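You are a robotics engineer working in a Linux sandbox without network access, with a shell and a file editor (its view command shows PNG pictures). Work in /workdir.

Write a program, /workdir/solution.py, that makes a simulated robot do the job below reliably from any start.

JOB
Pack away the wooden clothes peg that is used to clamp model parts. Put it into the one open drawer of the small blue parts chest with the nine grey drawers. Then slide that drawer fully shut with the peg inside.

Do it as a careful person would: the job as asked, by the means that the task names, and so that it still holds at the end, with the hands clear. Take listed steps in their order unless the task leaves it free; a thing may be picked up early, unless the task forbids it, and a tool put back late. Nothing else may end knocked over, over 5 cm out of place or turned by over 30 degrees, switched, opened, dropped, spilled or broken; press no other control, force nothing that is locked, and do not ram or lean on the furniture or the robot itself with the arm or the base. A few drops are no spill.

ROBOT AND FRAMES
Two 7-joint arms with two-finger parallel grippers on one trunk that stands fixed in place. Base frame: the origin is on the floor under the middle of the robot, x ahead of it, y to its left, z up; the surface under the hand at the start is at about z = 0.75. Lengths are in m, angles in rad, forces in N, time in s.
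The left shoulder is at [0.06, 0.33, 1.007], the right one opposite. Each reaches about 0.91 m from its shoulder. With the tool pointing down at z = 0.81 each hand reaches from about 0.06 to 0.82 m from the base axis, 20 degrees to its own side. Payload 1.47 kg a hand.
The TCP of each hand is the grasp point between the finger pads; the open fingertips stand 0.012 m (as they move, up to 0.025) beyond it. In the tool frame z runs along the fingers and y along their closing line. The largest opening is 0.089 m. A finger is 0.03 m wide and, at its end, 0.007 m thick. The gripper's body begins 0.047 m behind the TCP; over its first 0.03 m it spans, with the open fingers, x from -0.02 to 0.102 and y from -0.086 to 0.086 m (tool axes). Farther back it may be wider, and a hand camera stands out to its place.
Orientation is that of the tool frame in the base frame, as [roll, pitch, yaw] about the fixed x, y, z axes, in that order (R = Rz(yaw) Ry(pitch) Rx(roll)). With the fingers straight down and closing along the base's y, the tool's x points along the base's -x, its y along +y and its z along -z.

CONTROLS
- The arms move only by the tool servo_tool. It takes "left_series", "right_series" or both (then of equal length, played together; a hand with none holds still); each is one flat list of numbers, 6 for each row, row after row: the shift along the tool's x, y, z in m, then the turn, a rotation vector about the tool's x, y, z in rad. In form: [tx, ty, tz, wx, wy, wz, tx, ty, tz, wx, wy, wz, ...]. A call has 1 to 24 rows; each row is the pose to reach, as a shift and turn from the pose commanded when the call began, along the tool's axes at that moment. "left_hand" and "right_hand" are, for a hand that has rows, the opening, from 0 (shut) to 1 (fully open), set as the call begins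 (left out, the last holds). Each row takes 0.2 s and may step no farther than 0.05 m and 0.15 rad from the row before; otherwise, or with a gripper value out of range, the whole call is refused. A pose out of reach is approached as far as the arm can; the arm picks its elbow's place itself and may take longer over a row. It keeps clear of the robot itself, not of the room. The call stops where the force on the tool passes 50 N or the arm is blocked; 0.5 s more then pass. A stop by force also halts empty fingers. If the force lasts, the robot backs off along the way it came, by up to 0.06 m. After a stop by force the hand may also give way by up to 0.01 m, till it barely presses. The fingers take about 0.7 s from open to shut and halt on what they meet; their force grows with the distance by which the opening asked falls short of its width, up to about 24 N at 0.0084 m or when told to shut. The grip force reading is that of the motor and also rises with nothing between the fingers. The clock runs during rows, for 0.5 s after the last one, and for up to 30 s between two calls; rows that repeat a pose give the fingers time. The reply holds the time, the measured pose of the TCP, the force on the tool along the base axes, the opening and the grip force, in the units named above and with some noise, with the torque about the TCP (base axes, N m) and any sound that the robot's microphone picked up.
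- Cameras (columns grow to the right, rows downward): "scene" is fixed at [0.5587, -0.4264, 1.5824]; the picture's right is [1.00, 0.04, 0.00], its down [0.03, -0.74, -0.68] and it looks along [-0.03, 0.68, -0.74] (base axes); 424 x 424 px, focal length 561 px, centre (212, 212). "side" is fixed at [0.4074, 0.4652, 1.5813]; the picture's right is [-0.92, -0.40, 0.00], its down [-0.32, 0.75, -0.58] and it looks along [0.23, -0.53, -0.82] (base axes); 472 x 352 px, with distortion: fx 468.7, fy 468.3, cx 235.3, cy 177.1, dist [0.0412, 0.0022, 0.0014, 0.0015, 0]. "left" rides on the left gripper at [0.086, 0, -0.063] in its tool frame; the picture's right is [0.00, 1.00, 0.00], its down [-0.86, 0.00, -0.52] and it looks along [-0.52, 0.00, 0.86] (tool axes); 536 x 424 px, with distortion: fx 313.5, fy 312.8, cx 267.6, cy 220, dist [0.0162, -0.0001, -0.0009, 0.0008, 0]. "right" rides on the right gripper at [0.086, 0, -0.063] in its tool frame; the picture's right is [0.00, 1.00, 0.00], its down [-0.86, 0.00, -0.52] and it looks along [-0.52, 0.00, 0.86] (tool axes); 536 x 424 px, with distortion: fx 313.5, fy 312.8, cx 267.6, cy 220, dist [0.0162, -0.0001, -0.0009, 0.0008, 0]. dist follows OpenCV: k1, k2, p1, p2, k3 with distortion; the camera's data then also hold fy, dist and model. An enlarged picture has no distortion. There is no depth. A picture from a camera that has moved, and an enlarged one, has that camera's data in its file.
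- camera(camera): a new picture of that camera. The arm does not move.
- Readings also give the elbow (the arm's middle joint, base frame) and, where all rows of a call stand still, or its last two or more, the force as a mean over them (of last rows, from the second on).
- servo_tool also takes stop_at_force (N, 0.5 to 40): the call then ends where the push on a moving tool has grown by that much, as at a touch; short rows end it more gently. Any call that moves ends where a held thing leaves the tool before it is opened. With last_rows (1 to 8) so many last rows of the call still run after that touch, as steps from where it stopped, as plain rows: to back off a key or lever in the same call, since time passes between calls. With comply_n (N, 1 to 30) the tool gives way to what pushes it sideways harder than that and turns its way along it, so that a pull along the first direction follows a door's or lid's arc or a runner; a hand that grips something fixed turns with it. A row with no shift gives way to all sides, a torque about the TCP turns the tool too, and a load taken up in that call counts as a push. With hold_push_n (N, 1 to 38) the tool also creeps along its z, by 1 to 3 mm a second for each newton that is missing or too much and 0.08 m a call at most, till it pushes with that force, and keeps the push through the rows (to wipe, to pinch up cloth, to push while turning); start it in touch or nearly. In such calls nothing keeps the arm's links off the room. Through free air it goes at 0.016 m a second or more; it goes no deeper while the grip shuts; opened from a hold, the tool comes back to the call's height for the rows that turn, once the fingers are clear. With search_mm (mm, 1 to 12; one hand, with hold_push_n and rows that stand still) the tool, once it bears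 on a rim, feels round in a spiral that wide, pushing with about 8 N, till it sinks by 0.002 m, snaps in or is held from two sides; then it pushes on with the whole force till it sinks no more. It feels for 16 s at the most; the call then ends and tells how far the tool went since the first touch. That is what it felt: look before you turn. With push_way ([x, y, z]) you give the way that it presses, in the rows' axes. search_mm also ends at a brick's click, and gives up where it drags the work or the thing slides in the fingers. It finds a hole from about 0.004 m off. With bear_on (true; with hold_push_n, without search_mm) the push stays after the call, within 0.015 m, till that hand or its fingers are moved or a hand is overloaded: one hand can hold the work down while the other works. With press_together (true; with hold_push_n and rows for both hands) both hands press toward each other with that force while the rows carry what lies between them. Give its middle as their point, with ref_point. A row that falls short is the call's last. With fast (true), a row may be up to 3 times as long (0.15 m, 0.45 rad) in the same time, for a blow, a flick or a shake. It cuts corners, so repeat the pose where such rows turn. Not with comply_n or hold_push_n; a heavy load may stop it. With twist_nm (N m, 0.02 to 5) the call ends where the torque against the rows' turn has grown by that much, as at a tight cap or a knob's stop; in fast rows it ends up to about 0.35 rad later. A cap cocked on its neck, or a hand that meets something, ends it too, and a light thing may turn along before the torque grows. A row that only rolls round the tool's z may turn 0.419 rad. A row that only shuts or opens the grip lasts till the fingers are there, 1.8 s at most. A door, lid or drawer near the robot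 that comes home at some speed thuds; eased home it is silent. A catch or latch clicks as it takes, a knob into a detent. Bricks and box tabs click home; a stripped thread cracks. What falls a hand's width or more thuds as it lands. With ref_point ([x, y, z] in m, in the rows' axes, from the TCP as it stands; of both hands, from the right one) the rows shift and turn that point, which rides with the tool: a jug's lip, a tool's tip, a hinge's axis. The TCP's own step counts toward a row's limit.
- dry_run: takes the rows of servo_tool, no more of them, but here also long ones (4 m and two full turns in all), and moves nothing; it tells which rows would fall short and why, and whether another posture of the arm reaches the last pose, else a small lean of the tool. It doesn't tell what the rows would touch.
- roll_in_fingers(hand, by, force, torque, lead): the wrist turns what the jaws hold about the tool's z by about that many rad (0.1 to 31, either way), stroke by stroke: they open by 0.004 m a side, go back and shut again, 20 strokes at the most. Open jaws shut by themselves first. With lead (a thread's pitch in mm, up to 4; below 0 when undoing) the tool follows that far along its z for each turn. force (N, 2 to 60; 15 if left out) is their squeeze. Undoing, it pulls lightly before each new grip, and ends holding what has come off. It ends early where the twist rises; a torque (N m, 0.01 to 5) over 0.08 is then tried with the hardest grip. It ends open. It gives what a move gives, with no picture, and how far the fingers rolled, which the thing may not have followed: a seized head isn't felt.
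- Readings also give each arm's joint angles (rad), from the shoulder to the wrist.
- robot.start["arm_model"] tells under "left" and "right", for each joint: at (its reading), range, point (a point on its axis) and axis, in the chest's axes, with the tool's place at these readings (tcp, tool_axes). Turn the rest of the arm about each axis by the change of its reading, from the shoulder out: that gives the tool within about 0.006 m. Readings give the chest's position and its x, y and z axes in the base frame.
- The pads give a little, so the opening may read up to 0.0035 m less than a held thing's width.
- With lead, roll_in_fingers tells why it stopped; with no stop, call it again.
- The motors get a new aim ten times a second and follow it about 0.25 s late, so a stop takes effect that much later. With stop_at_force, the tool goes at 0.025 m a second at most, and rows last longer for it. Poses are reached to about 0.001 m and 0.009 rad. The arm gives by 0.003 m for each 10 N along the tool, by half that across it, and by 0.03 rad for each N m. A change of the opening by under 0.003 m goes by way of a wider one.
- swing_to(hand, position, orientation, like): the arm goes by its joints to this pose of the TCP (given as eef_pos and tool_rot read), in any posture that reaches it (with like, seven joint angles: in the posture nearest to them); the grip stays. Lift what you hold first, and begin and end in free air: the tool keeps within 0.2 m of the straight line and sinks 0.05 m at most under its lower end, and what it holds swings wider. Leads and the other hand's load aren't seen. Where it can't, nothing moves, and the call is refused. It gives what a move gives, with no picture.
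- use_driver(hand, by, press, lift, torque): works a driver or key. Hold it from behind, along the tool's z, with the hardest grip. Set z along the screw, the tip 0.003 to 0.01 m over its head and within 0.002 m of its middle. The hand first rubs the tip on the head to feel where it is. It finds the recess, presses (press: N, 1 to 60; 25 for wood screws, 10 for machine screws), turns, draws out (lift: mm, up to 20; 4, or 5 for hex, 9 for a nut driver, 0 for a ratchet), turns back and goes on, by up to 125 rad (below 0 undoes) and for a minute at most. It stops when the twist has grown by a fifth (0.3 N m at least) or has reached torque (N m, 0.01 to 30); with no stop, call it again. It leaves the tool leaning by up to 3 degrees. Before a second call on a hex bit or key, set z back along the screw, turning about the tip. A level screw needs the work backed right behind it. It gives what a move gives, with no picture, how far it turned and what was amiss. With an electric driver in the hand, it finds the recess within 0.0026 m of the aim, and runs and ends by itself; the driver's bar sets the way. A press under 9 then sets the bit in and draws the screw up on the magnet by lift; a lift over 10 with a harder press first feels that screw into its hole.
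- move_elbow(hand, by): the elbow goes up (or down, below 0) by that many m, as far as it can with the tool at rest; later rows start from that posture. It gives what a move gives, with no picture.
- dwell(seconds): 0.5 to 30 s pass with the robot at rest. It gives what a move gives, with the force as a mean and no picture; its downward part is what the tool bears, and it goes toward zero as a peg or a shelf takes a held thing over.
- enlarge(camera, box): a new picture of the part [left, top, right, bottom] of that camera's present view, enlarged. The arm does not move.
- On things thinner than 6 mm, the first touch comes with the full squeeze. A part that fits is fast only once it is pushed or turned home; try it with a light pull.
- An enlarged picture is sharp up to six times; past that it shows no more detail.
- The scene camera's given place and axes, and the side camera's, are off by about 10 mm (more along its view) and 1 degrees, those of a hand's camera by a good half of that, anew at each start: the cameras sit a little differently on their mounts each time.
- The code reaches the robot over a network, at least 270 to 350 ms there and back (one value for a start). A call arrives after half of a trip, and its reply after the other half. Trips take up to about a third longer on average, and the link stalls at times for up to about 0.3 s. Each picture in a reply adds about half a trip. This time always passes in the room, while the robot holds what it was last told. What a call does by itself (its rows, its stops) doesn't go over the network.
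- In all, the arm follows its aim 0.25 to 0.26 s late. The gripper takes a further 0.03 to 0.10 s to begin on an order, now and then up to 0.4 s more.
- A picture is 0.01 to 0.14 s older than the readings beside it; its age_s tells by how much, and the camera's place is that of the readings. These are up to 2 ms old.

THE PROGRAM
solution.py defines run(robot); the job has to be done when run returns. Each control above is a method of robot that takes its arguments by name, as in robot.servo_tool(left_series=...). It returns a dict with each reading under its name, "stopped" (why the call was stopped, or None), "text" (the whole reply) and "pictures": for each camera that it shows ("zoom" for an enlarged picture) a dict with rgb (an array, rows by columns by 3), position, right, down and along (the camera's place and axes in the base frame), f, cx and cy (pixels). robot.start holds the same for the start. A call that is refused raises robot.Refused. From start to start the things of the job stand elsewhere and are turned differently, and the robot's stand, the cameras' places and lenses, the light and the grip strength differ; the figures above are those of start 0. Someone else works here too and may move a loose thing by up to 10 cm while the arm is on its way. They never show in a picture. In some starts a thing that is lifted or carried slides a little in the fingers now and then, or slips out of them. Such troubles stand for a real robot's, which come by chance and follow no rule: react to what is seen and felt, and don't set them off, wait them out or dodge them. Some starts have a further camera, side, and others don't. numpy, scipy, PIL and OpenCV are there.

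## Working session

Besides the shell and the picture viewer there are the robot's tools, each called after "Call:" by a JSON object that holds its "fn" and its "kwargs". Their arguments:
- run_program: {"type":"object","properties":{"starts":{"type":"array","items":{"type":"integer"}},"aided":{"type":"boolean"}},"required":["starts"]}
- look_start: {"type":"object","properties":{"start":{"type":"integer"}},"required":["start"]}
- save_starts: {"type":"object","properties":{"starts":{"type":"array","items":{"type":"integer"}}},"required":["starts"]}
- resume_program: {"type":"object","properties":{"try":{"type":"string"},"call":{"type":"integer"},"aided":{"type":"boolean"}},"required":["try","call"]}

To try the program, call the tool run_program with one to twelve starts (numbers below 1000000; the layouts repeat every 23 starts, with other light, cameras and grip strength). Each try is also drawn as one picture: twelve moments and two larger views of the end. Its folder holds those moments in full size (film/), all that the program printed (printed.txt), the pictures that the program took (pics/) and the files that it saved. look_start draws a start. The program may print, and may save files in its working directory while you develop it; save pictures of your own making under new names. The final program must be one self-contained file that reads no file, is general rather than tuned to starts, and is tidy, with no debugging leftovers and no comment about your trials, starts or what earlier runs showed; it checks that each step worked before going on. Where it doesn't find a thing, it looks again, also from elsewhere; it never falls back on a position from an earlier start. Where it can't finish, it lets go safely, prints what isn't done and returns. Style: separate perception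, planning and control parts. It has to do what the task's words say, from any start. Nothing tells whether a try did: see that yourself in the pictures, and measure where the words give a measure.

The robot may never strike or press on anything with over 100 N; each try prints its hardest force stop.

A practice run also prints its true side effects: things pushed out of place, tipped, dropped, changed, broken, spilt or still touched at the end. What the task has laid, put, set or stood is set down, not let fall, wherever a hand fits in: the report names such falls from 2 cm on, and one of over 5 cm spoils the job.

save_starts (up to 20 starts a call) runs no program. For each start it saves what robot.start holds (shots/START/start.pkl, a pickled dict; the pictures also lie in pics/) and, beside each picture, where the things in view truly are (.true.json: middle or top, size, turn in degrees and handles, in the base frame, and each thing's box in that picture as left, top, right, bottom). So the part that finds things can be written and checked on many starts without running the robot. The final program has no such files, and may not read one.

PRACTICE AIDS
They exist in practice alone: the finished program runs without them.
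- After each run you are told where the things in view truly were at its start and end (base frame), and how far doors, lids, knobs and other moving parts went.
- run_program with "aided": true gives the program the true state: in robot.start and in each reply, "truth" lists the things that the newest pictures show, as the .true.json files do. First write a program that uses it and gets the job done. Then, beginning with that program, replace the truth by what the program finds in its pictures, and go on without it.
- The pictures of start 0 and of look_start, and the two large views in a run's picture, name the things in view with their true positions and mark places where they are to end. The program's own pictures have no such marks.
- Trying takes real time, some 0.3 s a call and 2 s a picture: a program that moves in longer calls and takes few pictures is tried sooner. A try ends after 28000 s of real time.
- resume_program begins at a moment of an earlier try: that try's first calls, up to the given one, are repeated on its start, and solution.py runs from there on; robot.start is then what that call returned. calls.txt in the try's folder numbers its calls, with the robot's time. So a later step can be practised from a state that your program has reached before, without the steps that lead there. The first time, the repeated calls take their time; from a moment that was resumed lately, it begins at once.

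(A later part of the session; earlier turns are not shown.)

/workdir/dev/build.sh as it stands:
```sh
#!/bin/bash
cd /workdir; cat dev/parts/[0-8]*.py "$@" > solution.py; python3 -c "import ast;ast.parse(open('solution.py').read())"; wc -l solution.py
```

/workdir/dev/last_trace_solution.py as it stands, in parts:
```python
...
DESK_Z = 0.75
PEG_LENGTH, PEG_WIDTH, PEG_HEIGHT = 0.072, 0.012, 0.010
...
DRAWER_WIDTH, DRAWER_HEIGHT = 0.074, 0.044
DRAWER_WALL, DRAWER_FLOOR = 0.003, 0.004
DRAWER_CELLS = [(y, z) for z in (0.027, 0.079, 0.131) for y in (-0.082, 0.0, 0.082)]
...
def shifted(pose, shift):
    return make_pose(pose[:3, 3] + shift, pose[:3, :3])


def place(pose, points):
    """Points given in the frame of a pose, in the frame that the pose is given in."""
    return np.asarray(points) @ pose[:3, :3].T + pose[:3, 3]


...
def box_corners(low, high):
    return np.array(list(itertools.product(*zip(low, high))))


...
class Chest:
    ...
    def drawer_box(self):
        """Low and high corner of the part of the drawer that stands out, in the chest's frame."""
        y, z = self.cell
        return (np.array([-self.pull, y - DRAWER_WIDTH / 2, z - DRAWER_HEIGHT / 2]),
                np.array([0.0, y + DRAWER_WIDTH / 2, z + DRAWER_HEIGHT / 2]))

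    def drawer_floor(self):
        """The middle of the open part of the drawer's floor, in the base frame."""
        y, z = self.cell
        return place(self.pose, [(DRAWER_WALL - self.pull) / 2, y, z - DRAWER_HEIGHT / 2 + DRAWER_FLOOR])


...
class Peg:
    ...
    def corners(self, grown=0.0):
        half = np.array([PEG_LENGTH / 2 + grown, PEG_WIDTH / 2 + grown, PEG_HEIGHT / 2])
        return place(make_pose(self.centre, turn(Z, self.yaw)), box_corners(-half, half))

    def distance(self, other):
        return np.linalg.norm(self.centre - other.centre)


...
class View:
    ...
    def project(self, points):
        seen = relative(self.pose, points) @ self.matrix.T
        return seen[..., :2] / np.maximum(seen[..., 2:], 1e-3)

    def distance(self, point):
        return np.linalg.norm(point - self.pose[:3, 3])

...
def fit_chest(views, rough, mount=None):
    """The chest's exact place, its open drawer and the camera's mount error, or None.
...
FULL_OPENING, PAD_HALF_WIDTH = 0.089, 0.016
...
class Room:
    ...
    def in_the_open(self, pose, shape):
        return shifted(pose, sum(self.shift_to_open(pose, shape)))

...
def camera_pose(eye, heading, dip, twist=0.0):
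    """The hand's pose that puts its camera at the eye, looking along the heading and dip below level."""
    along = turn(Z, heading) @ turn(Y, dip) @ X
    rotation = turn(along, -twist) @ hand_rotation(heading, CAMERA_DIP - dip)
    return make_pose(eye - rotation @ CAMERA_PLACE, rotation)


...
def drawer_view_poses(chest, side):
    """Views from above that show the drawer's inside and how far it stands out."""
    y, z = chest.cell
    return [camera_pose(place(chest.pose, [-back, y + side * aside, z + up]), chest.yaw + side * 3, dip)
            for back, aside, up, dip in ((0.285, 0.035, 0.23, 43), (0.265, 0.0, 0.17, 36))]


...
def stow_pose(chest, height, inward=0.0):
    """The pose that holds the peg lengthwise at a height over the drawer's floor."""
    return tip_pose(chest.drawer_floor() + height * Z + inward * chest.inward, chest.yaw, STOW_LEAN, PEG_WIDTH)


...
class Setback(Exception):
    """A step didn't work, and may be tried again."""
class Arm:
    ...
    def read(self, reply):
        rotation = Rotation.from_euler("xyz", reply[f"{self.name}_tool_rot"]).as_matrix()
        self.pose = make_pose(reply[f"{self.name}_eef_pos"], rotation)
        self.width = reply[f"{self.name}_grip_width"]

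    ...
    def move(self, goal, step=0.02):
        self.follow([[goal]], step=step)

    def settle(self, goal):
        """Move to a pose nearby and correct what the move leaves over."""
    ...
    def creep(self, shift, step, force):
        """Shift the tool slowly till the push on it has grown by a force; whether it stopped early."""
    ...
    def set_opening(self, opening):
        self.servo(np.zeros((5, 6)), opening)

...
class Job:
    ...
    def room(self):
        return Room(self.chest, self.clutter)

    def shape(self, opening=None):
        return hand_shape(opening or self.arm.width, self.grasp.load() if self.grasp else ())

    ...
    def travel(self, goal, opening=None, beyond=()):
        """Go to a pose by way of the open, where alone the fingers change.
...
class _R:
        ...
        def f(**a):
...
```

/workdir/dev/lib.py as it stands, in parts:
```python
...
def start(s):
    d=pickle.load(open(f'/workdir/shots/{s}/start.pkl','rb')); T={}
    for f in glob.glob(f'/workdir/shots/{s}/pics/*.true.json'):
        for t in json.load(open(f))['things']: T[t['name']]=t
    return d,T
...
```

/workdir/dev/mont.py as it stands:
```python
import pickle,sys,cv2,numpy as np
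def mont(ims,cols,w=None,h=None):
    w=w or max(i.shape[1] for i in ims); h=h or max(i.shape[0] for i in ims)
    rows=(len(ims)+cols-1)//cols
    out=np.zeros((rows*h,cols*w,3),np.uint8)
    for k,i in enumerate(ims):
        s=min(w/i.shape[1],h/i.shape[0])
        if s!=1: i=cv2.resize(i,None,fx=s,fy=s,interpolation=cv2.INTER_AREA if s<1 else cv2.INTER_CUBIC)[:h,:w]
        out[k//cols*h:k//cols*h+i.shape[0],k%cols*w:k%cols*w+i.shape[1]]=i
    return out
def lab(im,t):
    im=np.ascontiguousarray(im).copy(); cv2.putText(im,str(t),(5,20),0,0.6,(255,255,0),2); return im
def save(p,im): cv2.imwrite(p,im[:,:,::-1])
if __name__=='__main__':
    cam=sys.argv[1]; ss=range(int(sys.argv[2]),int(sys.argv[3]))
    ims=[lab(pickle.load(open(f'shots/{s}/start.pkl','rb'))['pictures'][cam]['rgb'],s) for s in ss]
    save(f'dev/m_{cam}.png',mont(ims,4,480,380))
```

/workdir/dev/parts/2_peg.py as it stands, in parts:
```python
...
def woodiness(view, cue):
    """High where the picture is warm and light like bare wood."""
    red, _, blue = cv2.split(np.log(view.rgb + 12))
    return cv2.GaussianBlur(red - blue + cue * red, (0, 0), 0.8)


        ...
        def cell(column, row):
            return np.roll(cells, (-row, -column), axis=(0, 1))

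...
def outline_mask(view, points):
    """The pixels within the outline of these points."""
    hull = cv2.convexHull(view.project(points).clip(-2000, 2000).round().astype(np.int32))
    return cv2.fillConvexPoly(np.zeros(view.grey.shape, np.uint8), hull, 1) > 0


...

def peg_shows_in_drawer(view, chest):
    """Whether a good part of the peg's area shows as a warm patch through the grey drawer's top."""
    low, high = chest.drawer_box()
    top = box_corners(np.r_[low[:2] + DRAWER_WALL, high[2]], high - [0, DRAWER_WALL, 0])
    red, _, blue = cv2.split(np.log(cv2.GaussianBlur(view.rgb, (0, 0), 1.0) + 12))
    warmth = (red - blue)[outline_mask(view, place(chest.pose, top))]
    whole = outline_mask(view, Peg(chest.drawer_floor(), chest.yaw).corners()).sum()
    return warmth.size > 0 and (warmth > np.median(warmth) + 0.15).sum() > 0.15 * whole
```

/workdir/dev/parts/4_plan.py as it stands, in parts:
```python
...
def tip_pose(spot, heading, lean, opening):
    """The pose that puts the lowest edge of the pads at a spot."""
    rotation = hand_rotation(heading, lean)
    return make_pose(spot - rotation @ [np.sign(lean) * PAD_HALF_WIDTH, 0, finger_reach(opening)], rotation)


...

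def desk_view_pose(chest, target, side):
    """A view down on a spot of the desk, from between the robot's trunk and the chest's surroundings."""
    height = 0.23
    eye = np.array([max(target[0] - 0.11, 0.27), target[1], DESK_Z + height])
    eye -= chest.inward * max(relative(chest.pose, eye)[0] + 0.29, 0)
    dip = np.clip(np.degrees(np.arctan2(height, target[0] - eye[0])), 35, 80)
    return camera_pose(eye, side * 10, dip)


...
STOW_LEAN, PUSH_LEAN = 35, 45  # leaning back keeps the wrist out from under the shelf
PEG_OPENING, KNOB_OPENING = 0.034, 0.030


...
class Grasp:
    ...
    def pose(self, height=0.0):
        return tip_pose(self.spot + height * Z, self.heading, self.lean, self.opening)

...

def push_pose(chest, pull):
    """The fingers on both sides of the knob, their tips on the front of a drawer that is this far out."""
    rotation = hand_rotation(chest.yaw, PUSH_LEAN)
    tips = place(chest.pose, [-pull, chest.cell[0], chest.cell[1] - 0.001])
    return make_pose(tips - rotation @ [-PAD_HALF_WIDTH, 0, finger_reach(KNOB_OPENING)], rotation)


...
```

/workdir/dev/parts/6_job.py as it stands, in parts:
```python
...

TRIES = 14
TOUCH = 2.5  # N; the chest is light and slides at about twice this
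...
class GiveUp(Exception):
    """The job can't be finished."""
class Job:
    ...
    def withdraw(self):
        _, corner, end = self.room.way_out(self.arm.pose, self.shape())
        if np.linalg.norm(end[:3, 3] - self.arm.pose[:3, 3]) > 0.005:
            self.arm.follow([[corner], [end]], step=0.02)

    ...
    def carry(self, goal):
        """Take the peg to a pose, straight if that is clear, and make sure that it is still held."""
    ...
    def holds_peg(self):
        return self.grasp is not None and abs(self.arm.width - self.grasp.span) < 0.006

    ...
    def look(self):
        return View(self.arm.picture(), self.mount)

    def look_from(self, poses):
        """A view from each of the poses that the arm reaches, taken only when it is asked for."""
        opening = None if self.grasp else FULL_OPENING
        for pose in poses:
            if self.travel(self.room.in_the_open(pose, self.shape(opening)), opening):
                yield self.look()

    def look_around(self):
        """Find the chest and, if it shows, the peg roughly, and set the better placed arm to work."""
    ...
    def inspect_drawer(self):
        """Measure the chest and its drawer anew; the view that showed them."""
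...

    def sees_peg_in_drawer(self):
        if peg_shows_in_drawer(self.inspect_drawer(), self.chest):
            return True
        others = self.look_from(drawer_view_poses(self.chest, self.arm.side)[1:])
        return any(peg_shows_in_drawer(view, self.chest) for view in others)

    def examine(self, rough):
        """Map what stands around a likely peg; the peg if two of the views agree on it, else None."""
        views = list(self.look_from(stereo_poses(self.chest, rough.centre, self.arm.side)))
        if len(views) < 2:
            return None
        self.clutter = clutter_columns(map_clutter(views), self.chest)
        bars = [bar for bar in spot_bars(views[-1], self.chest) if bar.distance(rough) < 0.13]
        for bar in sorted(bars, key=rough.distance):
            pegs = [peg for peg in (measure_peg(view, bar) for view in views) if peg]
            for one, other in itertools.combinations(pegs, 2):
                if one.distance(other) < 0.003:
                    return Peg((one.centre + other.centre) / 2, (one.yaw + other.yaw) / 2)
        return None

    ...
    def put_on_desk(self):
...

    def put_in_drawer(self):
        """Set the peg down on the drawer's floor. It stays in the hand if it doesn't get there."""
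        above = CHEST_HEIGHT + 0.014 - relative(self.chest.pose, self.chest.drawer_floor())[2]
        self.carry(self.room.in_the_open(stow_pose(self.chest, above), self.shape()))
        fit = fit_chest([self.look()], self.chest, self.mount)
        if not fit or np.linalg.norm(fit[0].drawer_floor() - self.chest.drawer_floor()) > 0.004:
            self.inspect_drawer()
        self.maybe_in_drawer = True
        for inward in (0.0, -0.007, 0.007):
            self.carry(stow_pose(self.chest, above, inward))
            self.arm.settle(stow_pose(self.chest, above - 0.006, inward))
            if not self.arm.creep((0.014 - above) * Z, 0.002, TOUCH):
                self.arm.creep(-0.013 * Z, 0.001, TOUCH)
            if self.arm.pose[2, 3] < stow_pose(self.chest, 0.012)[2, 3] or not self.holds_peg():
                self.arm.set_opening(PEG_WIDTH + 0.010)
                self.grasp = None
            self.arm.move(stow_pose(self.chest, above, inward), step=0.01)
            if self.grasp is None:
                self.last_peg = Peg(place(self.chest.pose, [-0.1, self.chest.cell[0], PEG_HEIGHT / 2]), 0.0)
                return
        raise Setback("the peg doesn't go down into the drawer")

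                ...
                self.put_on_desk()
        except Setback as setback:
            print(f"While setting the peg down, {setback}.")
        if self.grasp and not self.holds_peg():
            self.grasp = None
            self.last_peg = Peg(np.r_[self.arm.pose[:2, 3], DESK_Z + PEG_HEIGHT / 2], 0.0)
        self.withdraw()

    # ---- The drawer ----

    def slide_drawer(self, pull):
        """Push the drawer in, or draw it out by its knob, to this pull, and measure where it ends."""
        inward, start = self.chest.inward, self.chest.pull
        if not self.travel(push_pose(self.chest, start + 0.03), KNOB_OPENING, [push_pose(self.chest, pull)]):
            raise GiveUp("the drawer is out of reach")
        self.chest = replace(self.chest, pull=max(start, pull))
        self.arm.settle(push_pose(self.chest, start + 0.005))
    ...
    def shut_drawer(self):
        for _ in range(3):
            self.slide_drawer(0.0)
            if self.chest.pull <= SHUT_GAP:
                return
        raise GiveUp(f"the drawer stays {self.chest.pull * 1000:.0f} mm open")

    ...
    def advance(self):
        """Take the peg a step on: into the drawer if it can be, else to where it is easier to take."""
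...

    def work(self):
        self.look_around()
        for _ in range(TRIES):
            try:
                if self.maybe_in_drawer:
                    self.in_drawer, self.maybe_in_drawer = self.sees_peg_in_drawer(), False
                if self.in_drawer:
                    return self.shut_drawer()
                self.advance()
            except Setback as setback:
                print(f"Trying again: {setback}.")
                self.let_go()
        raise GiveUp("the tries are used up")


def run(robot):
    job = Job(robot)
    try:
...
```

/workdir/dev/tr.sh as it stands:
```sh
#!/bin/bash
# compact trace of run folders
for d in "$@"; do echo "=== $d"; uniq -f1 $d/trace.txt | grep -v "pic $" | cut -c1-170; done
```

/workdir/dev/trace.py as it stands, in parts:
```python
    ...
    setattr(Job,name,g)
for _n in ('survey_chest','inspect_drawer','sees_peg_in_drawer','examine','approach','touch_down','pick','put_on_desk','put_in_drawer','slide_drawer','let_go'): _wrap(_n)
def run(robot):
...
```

Call:
{"fn": "resume_program", "kwargs": {"try": "012_start15", "call": 22, "aided": true}}

```text
start 15: the program ran to its end; ended at 139 s after 80 calls; force stops 0; side effects: none; picture: runs/014_start15/film.png
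truly, at the start (base frame, m): clothes peg middle [0.345, -0.066, 0.755], turned 98.0 degrees; spares drawer middle [0.771, 0.013, 0.873], slid to 0.09 (shut 0.0, open 0.09); spray can middle [0.766, 0.209, 1.299], turned -102.0 degrees; masking tape middle [0.786, -0.233, 1.222], turned -94.0 degrees; masking tape middle [0.786, -0.233, 1.247], turned -94.0 degrees
truly, at the end (base frame, m): clothes peg middle [0.571, -0.009, 0.755], turned 98.0 degrees; spares drawer middle [0.771, 0.013, 0.873], slid to 0.09 (shut 0.0, open 0.09); model tower middle [0.655, -0.195, 0.788], turned -90.0 degrees; model altar middle [0.565, -0.21, 0.766], turned -118.0 degrees; bottle cap middle [0.813, -0.097, 0.814], turned -74.0 degrees; sun yellow paint bottle middle [0.813, -0.097, 0.79], turned -74.0 degrees; bottle cap middle [0.813, -0.144, 0.814], turned -71.0 degrees; mixing ball tin middle [0.832, 0.095, 0.819], turned -90.0 degrees; deep blue paint bottle middle [0.813, -0.144, 0.79], turned -71.0 degrees; model wall middle [0.625, -0.288, 0.77], turned -66.0 degrees; work mat middle [0.595, -0.29, 0.751], turned -90.0 degrees; spare caps drawer middle [0.861, 0.013, 0.821], slid to 0.0 (shut 0.0, open 0.09); square bases drawer middle [0.861, 0.013, 0.769], slid to 0.0 (shut 0.0, open 0.09); bottle cap middle [0.813, -0.188, 0.814], turned -94.0 degrees; coal black paint bottle middle [0.813, -0.188, 0.79], turned -94.0 degrees; mixing balls drawer middle [0.861, 0.095, 0.821], slid to 0.0 (shut 0.0, open 0.09)
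truly, parts that move: spares drawer slides from 0 (shut) to 90 (open) mm: 90 at the start, 90 to 90 on the way, 90 at the end; planks drawer slides from 0 (shut) to 90 (open) mm: 0 at the start, 0 to 0 on the way, 0 at the end; shields drawer slides from 0 (shut) to 90 (open) mm: 0 at the start, 0 to 0 on the way, 0 at the end; spare caps drawer slides from 0 (shut) to 90 (open) mm: 0 at the start, 0 to 0 on the way, 0 at the end; mixing balls drawer slides from 0 (shut) to 90 (open) mm: 0 at the start, 0 to 0 on the way, 0 at the end; cork rocks drawer slides from 0 (shut) to 90 (open) mm: 0 at the start, 0 to 0 on the way, 0 at the end; large bases drawer slides from 0 (shut) to 90 (open) mm: 0 at the start, 0 to 0 on the way, 0 at the end; square bases drawer slides from 0 (shut) to 90 (open) mm: 0 at the start, 0 to 0 on the way, 0 at the end
True
lifted w 0.0126 ([-0.0011, 0.0003, 0.0206], 1, 98.0, [0.346, -0.066, 0.794])
moved w 0.0126 ([-0.0009, -0.0002, 0.0203], 1, 98.0, [0.367, -0.065, 0.805])
moved w 0.0126 ([-0.0009, 0.0003, 0.0206], 1, 98.0, [0.387, -0.067, 0.814])
moved w 0.0001 ([-0.0086, 0.0029, 0.0885], 0, 98.0, [0.409, -0.074, 0.755])
True
lifted w 0.0124 ([0.0, 0.0003, 0.0206], 1, 98.0, [0.41, -0.075, 0.793])
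moved w 0.0124 ([-0.0, -0.0002, 0.0212], 1, 98.0, [0.43, -0.074, 0.803])
moved w 0.0124 ([0.0003, -0.0005, 0.0206], 1, 98.0, [0.449, -0.074, 0.814])
moved w 0.0124 ([-0.0001, -0.0002, 0.0213], 1, 98.0, [0.467, -0.074, 0.822])
moved w 0.0124 ([-0.0002, -0.0002, 0.021], 1, 98.0, [0.488, -0.074, 0.832])
moved w 0.0124 ([-0.0001, 0.0002, 0.0207], 1, 98.0, [0.508, -0.075, 0.844])
moved w 0.0124 ([-0.0002, 0.0002, 0.0211], 1, 98.0, [0.529, -0.076, 0.854])
moved w 0.0124 ([-0.0004, 0.0006, 0.021], 1, 98.0, [0.548, -0.074, 0.864])
moved w 0.0124 ([-0.0003, 0.0003, 0.0212], 1, 98.0, [0.568, -0.075, 0.873])
moved w 0.0117 ([-0.0138, 0.0001, 0.148], 0, 98.0, [0.572, -0.067, 0.755])
a move of the right arm stopped: stopped in row 1 (right hand): the held thing left the tool; the commanded pose is now the measured one
moved w 0.0 ([-0.0142, 0.0004, 0.1483], 0, 98.0, [0.572, -0.067, 0.755])
True
lifted w 0.0123 ([-0.0022, -0.0004, 0.0202], 0, 98.0, [0.572, -0.068, 0.793])
moved w 0.0123 ([-0.0023, 0.0003, 0.0207], 0, 98.0, [0.572, -0.048, 0.803])
moved w 0.0123 ([-0.0017, -0.0003, 0.0202], 0, 98.0, [0.571, -0.028, 0.813])
moved w 0.0 ([0.0008, -0.0014, 0.089], 0, 98.0, [0.569, -0.006, 0.755])
True
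lifted w 0.0001 ([-0.0035, 0.002, 0.0589], 0, 98.0, [0.571, -0.009, 0.755])
a move of the right arm stopped: stopped in row 1 (right hand): the held thing left the tool; the commanded pose is now the measured one
moved w 0.0001 ([-0.0038, 0.0011, 0.0596], 0, 98.0, [0.571, -0.009, 0.755])
```

```bash
cd /workdir; dev/tr.sh runs/012_start1 | cut -c1-130; cat > dev/exp7.py <<'E'

import pickle
def run(robot):
    job=Job(robot); job.mount=np.zeros(6)
    arm=job.arm=min(job.arms,key=lambda a:a.width)
    job.chest=ch=Chest(np.array([0.801,0.095,0.75]),0.,DRAWER_CELLS[6],0.09)
    def peg():
        o=robot.camera(camera=arm.name); return {t['name']:t for t in o.get('truth',[])}.get('clothes peg')
    above=0.048
    arm.move(stow_pose(ch,above,-0.12)); arm.move(stow_pose(ch,above,INW))
    arm.set_opening(0.03); robot.dwell(seconds=1)
    t=peg(); print(INW,t and (t['centre'],t['yaw'],t['tilt']))
    arm.move(shifted(arm.pose,0.03*Z))
    for p in drawer_view_poses(ch,arm.side)+[camera_pose(place(ch.pose,[-0.27,-0.082,0.153+0.05]),arm.side*3,20)]:
        job.travel(job.room.in_the_open(p,job.shape(FULL_OPENING)),FULL_OPENING); t=peg(); print(t and (t['centre'],t['yaw'],t['tilt']))
E
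echo "INW=-0.025" > dev/inw.py; dev/build.sh dev/inw.py dev/exp7.py
```

```text
=== runs/012_start1
     #4 pic true peg [0.542, -0.118, 0.755] -28.0 tilt 0
survey_chest() #1-13 t=21 ->  | l chest [0.8015, 0.0951, 0.7501] -0.3 pull 0.0905
     #16 pic true peg [0.542, -0.118, 0.755] -28.0 tilt 0
examine(Peg([0.5398, -0.114],152)) #13-22 t=34 -> Peg([0.5426, -0.1178],151) | l 
approach() #22-24 t=44 -> Grasp(h-29 l35 o0.034 s0.012 off0.000) | l tcp [0.5275, -0.1111, 0.8117] w 0.0338 J7 -2.37 elz 1.23
     #25 pic true peg [0.542, -0.118, 0.755] -28.0 tilt 0
     #27 creep STOP to [0.5418, -0.1179, 0.7791]
touch_down() #25-27 t=51 -> True | l tcp [0.5418, -0.1179, 0.7791] w 0.0338 J7 -2.35 elz 1.20
pick() #24-30 t=56 ->  | l tcp [0.5302, -0.1111, 0.8136] w 0.0119 J7 -2.35 elz 1.23
     #33 pic true peg [0.627, 0.014, 0.927] 0.0 tilt 0 in tool [0.0146, -0.0002, 0.0206]
     #37 creep free to [0.7562, 0.0125, 0.9003]
     #38 creep STOP to [0.7562, 0.0122, 0.8927]
put_in_drawer() #30-40 t=78 ->  | l tcp [0.7564, 0.0145, 0.9547] w 0.0221 J7 -2.53 elz 1.19
     #44 pic true peg [0.756, 0.013, 0.868] 0.0 tilt 0
inspect_drawer() #40-44 t=83 ->  | l chest [0.8019, 0.0952, 0.7499] -0.1 pull 0.0895
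sees_peg_in_drawer() #40-44 t=83 -> True | l 
     #50 creep free to [0.7652, 0.0156, 0.8874]
     #51 creep STOP to [0.7718, 0.0153, 0.8871]
     #56 pic true peg [0.846, 0.013, 0.868] 0.0 tilt 0
inspect_drawer() #52-56 t=108 ->  | l chest [0.8024, 0.0955, 0.7495] 0.0 pull 0.0005
slide_drawer(0.0) #44-56 t=108 ->  | l 
1167 solution.py
```

```bash
cd /workdir; echo "INW=-0.033" > dev/inw.py; dev/build.sh dev/inw.py dev/exp7.py
```

```text
1167 solution.py
```

Call:
{"fn": "resume_program", "kwargs": {"try": "012_start1", "call": 33, "aided": true}}

```text
start 1: the program ran to its end; ended at 78 s after 16 calls; force stops 0; side effects: none; picture: runs/015_start1/film.png
truly, at the start (base frame, m): clothes peg middle [0.542, -0.118, 0.755], turned -28.0 degrees; spares drawer middle [0.771, 0.013, 0.873], slid to 0.09 (shut 0.0, open 0.09); masking tape middle [0.786, -0.233, 1.222], turned -94.0 degrees; masking tape middle [0.786, -0.233, 1.247], turned -94.0 degrees; masking tape middle [0.786, -0.233, 1.272], turned -95.0 degrees; kitchen roll middle [0.787, -0.064, 1.325], turned -77.0 degrees
truly, at the end (base frame, m): clothes peg middle [0.727, 0.015, 0.893], turned -1.0 degrees; spares drawer middle [0.771, 0.013, 0.873], slid to 0.09 (shut 0.0, open 0.09); planks drawer middle [0.861, 0.095, 0.873], slid to 0.0 (shut 0.0, open 0.09); bottle cap middle [0.813, -0.097, 0.814], turned -74.0 degrees; spare caps drawer middle [0.861, 0.013, 0.821], slid to 0.0 (shut 0.0, open 0.09); mixing balls drawer middle [0.861, 0.095, 0.821], slid to 0.0 (shut 0.0, open 0.09); sun yellow paint bottle middle [0.813, -0.097, 0.79], turned -74.0 degrees; model tower middle [0.655, -0.195, 0.788], turned -90.0 degrees; bottle cap middle [0.813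, -0.144, 0.814], turned -71.0 degrees; bottle cap middle [0.873, -0.096, 0.854], turned -82.0 degrees; small parts chest middle [0.866, 0.095, 0.83], turned -90.0 degrees; shields drawer middle [0.861, 0.177, 0.873], slid to 0.0 (shut 0.0, open 0.09); square bases drawer middle [0.861, 0.013, 0.769], slid to 0.0 (shut 0.0, open 0.09); bone white paint bottle middle [0.873, -0.096, 0.83], turned -82.0 degrees; mixing ball tin lid middle [0.887, 0.095, 0.814], turned -82.0 degrees; deep blue paint bottle middle [0.813, -0.144, 0.79], turned -71.0 degrees
truly, parts that move: spares drawer slides from 0 (shut) to 90 (open) mm: 90 at the start, 90 to 90 on the way, 90 at the end; planks drawer slides from 0 (shut) to 90 (open) mm: 0 at the start, 0 to 0 on the way, 0 at the end; shields drawer slides from 0 (shut) to 90 (open) mm: 0 at the start, 0 to 0 on the way, 0 at the end; mixing balls drawer slides from 0 (shut) to 90 (open) mm: 0 at the start, 0 to 0 on the way, 0 at the end; cork rocks drawer slides from 0 (shut) to 90 (open) mm: 0 at the start, 0 to 0 on the way, 0 at the end; spare caps drawer slides from 0 (shut) to 90 (open) mm: 0 at the start, 0 to 0 on the way, 0 at the end; square bases drawer slides from 0 (shut) to 90 (open) mm: 0 at the start, 0 to 0 on the way, 0 at the end; large bases drawer slides from 0 (shut) to 90 (open) mm: 0 at the start, 0 to 0 on the way, 0 at the end
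-0.033 ([0.727, 0.015, 0.893], -1.0, 49)
([0.727, 0.015, 0.893], -1.0, 49)
([0.727, 0.015, 0.893], -1.0, 49)
([0.727, 0.015, 0.893], -1.0, 49)
```

```bash
cd /workdir; echo "INW=-0.018" > dev/inw.py; dev/build.sh dev/inw.py dev/exp7.py
```

```text
1167 solution.py
```

Call:
{"fn": "resume_program", "kwargs": {"try": "012_start1", "call": 33, "aided": true}}

```text
start 1: the program ran to its end; ended at 79 s after 16 calls; force stops 0; side effects: none; picture: runs/016_start1/film.png
truly, at the start (base frame, m): clothes peg middle [0.542, -0.118, 0.755], turned -28.0 degrees; spares drawer middle [0.771, 0.013, 0.873], slid to 0.09 (shut 0.0, open 0.09); masking tape middle [0.786, -0.233, 1.222], turned -94.0 degrees; masking tape middle [0.786, -0.233, 1.247], turned -94.0 degrees; masking tape middle [0.786, -0.233, 1.272], turned -95.0 degrees; kitchen roll middle [0.787, -0.064, 1.325], turned -77.0 degrees
truly, at the end (base frame, m): clothes peg middle [0.755, 0.014, 0.868], turned 0.0 degrees; spares drawer middle [0.771, 0.013, 0.873], slid to 0.0897 (shut 0.0, open 0.09); planks drawer middle [0.861, 0.095, 0.873], slid to 0.0 (shut 0.0, open 0.09); bottle cap middle [0.813, -0.097, 0.814], turned -74.0 degrees; spare caps drawer middle [0.861, 0.013, 0.821], slid to 0.0 (shut 0.0, open 0.09); mixing balls drawer middle [0.861, 0.095, 0.821], slid to 0.0 (shut 0.0, open 0.09); sun yellow paint bottle middle [0.813, -0.097, 0.79], turned -74.0 degrees; model tower middle [0.655, -0.195, 0.788], turned -90.0 degrees; bottle cap middle [0.813, -0.144, 0.814], turned -71.0 degrees; bottle cap middle [0.873, -0.096, 0.854], turned -82.0 degrees; small parts chest middle [0.866, 0.095, 0.83], turned -90.0 degrees; shields drawer middle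 [0.861, 0.177, 0.873], slid to 0.0 (shut 0.0, open 0.09); square bases drawer middle [0.861, 0.013, 0.769], slid to 0.0 (shut 0.0, open 0.09); bone white paint bottle middle [0.873, -0.096, 0.83], turned -82.0 degrees; deep blue paint bottle middle [0.813, -0.144, 0.79], turned -71.0 degrees; mixing ball tin lid middle [0.887, 0.095, 0.814], turned -82.0 degrees
truly, parts that move: spares drawer slides from 0 (shut) to 90 (open) mm: 90 at the start, 89.7 to 90 on the way, 89.7 at the end; planks drawer slides from 0 (shut) to 90 (open) mm: 0 at the start, 0 to 0 on the way, 0 at the end; spare caps drawer slides from 0 (shut) to 90 (open) mm: 0 at the start, 0 to 0 on the way, 0 at the end; mixing balls drawer slides from 0 (shut) to 90 (open) mm: 0 at the start, 0 to 0 on the way, 0 at the end; shields drawer slides from 0 (shut) to 90 (open) mm: 0 at the start, 0 to 0 on the way, 0 at the end; square bases drawer slides from 0 (shut) to 90 (open) mm: 0 at the start, 0 to 0 on the way, 0 at the end; large bases drawer slides from 0 (shut) to 90 (open) mm: 0 at the start, 0 to 0 on the way, 0 at the end; cork rocks drawer slides from 0 (shut) to 90 (open) mm: 0 at the start, 0 to 0 on the way, 0 at the end
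-0.018 ([0.755, 0.014, 0.868], 0.0, 0)
([0.755, 0.014, 0.868], 0.0, 0)
([0.755, 0.014, 0.868], 0.0, 0)
([0.755, 0.014, 0.868], 0.0, 0)
```

```bash
cd /workdir; cat > dev/show.py <<'E'
import sys,glob,cv2,numpy as np
from mont import *
cols=int(sys.argv[1]); w=int(sys.argv[2]); fs=sys.argv[3:]
save('/workdir/dev/a.png',mont([lab(cv2.imread(f)[:,:,::-1],f.split('/')[-3][:14]+' '+f.split('/')[-1][:5]) for f in fs],cols,w,int(w*424/536)))
E
ls runs/015_start1/pics | grep png; python3 dev/show.py 4 450 $(ls runs/015_start1/pics/*left.png | tail -4) $(ls runs/016_start1/pics/*left.png | tail -4)
```

```text
043_left.png
049_left.png
055_left.png
058_left.png
062_left.png
```

View /workdir/dev/a.png

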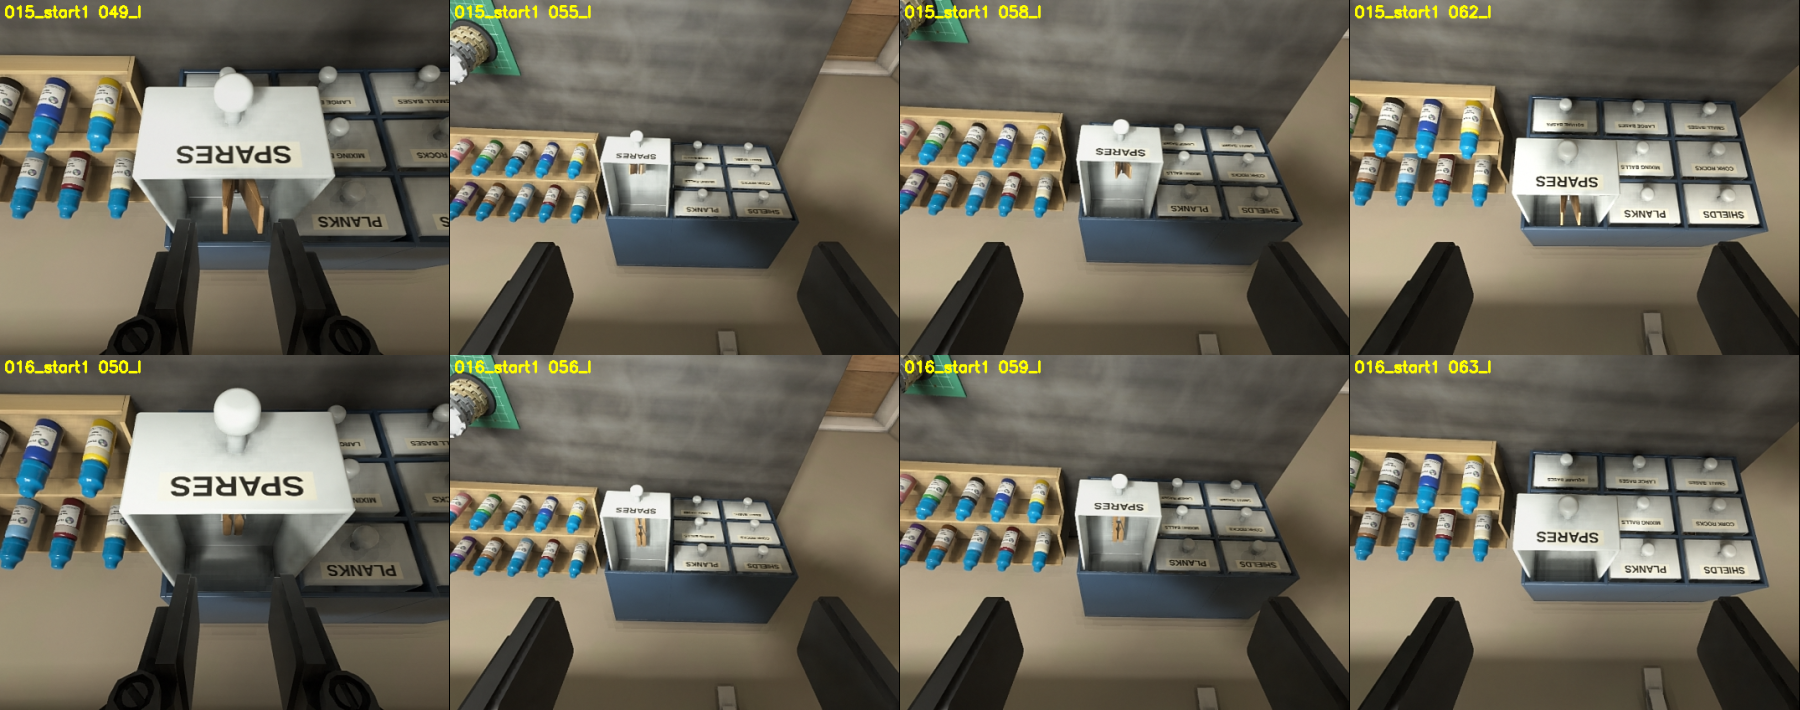

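```bash
cd /workdir; python3 - <<'E'
def sub(path,old,new):
    s=open(path).read(); assert s.count(old)==1,(path,old,s.count(old)); open(path,'w').write(s.replace(old,new))
def between(path,a,b,new):
    s=open(path).read(); i=s.index(a); j=s.index(b,i) if b else len(s); open(path,'w').write(s[:i]+new+s[j:])
P='dev/parts/'
between(P+'2_peg.py','def peg_shows_in_drawer',None,'''def wood_in_drawer(view, chest):
    """The warm pixels that show through the open top of the grey drawer."""
    low, high = chest.drawer_box()
    top = box_corners(np.r_[low[:2] + DRAWER_WALL, high[2]], high - [0, DRAWER_WALL, 0])
    warmth, inside = woodiness(view, 0.0), outline_mask(view, place(chest.pose, top))
    return np.argwhere(inside & (warmth > np.median(warmth[inside]) + 0.15))[:, ::-1] if inside.any() else []


def peg_shows_in_drawer(view, chest):
    """Whether a view from above shows a good part of the peg in the drawer."""
    whole = outline_mask(view, Peg(chest.drawer_floor(), chest.yaw).corners()).sum()
    return len(wood_in_drawer(view, chest)) > 0.15 * whole


def spot_leaning_peg(view, chest):
    """Where the peg crosses the top of the drawer's front, or None. The view is too low to show the floor."""
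    pixels = wood_in_drawer(view, chest)
    edge = place(chest.pose, [[-chest.pull, chest.cell[0] + y, chest.cell[1] + DRAWER_HEIGHT / 2]
                              for y in np.linspace(-0.028, 0.028, 29)])
    if len(pixels) * (view.distance(edge.mean(axis=0)) / view.matrix[0, 0]) ** 2 < 0.004 * PEG_WIDTH:
        return None
    return edge[np.linalg.norm(view.project(edge) - pixels.mean(axis=0), axis=1).argmin()]


''')
sub(P+'4_plan.py','''def desk_view_pose(''','''def rim_view_pose(chest, side):
    """A view just over the drawer's rim, which shows only what sticks up in the drawer."""
    y, z = chest.cell
    return camera_pose(place(chest.pose, [-0.28, y, z + DRAWER_HEIGHT / 2 + 0.04]), chest.yaw + side * 3, 22)


def desk_view_pose(''')
sub(P+'4_plan.py','''PEG_OPENING, KNOB_OPENING = 0.034, 0.030
''','''PEG_OPENING, KNOB_OPENING, TUCK_OPENING = 0.034, 0.030, 0.045
OVER_RIM = DRAWER_HEIGHT - DRAWER_FLOOR + 0.008  # a height over the drawer's floor
''')
sub(P+'4_plan.py','''def push_pose(''','''def tuck_pose(chest, spot, height):
    """The open fingers on both sides of a peg that leans on a spot of the drawer's front."""
    return tip_pose(spot + height * Z - 0.003 * chest.inward, chest.yaw, STOW_LEAN, TUCK_OPENING)


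def push_pose(''')
J=P+'6_job.py'
sub(J,'TRIES = 14','TRIES = 40')
between(J,'    def put_in_drawer','    # ---- The drawer','''    def carry_to_drawer(self):
        self.carry(self.room.in_the_open(stow_pose(self.chest, OVER_RIM), self.shape()))

    def put_in_drawer(self):
        """Set the peg down on the drawer's floor. It stays in the hand if it doesn't get there."""
        self.carry_to_drawer()
        fit = fit_chest([self.look()], self.chest, self.mount)
        if not fit or np.linalg.norm(fit[0].drawer_floor() - self.chest.drawer_floor()) > 0.004:
            self.inspect_drawer()
            self.carry_to_drawer()
        self.maybe_in_drawer = True
        for inward in (0.0, -0.007, 0.007):
            self.arm.settle(stow_pose(self.chest, OVER_RIM, inward))
            if not self.arm.creep((0.008 - OVER_RIM) * Z, 0.002, TOUCH):
                self.arm.creep(-0.013 * Z, 0.001, TOUCH)
            if self.arm.pose[2, 3] < stow_pose(self.chest, 0.012)[2, 3]:
                self.arm.set_opening(PEG_WIDTH + 0.010)
            self.arm.move(stow_pose(self.chest, OVER_RIM + 0.01, inward), step=0.01)
            if not self.holds_peg():
                return
        raise Setback("the peg doesn't go down into the drawer")

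    def tuck_in(self, spot):
        """Take a peg that leans on the drawer's front by its upper end and draw it in, to lie flat."""
        if not self.travel(tuck_pose(self.chest, spot, 0.035), TUCK_OPENING):
            raise GiveUp("the drawer is out of reach")
        self.arm.settle(tuck_pose(self.chest, spot, 0.03))
        self.arm.creep(-0.027 * Z, 0.002, TOUCH)
        self.arm.set_opening(0.0)
        self.arm.creep(0.002 * Z + 0.05 * self.chest.inward, 0.003, TOUCH)
        self.arm.set_opening(PEG_OPENING)
        self.arm.move(shifted(self.arm.pose, 0.02 * Z))

    def let_go(self):
        """Set down what is held, and take the hand into the open."""
        if self.holds_peg():
            self.put_on_desk()
        elif self.grasp:
            self.grasp = None
            self.last_peg = Peg(np.r_[self.arm.pose[:2, 3], DESK_Z + PEG_HEIGHT / 2], 0.0)
        self.withdraw()

''')
between(J,'    def sees_peg_in_drawer','    def examine','''    def sees_peg_in_drawer(self):
        """Whether the peg lies in the drawer, well under its rim."""
        shows = peg_shows_in_drawer(self.inspect_drawer(), self.chest)
        for view in self.look_from([rim_view_pose(self.chest, self.arm.side)]):
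            spot = spot_leaning_peg(view, self.chest)
            if spot is not None:
                self.tuck_in(spot)
                raise Setback("the peg leaned on the drawer's front")
        others = self.look_from(drawer_view_poses(self.chest, self.arm.side)[1:])
        return shows or any(peg_shows_in_drawer(view, self.chest) for view in others)

''')
between(J,'    def work(self)','def run(robot)','''    def work(self):
        self.look_around()
        for _ in range(TRIES):
            try:
                self.let_go()
                if self.maybe_in_drawer:
                    self.in_drawer, self.maybe_in_drawer = self.sees_peg_in_drawer(), False
                if self.in_drawer:
                    self.shut_drawer()
                    return
                self.advance()
            except Setback as setback:
                print(f"Trying again: {setback}.")
        raise GiveUp("the tries are used up")


''')
E
sed -i "s/'put_on_desk','put_in_drawer'/'put_on_desk','tuck_in','put_in_drawer'/" dev/trace.py
cat > dev/sabotage.py <<'E'

# practice only: let the peg go on its way over the drawer's front
_put=Job.put_in_drawer
def _drop(self):
    if _DROPS:
        inw=_DROPS.pop(0)
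        self.carry_to_drawer(); self.maybe_in_drawer=True
        self.arm.settle(stow_pose(self.chest,OVER_RIM,inw)); self.arm.set_opening(0.03); self.arm.move(shifted(self.arm.pose,0.03*Z)); self.arm.set_opening(0)
        raise Setback('practice drop at %s'%inw)
    return _put(self)
Job.put_in_drawer=_drop
_run2=run
def run(robot):
    global _DROPS
    y=robot.start['left_eef_pos'][1]
    rng=np.random.default_rng(int(abs(y)*1e4)+SEED)
    _DROPS=[round(float(rng.uniform(*r)),3) for r in RANGES]
    _run2(robot)
E
echo "SEED=0; RANGES=[(-0.085,-0.046),(-0.044,-0.02)]" > dev/inw.py; dev/build.sh dev/trace.py dev/inw.py dev/sabotage.py; grep -h -B1 -A1 thud runs/012_start{12,19,5}/trace.txt
```

```text
1270 solution.py
     #64 creep free to [0.7638, 0.0622, 0.8847]
     #65 heard: thud
     #65 creep STOP to [0.772, 0.0624, 0.8851]
--
     #49 creep free to [0.7619, 0.0113, 0.8868]
     #50 heard: thud
     #50 creep STOP to [0.7719, 0.0118, 0.8871]
--
     #63 creep free to [0.7618, 0.062, 0.887]
     #64 heard: thud
     #64 creep STOP to [0.7719, 0.063, 0.8873]
```

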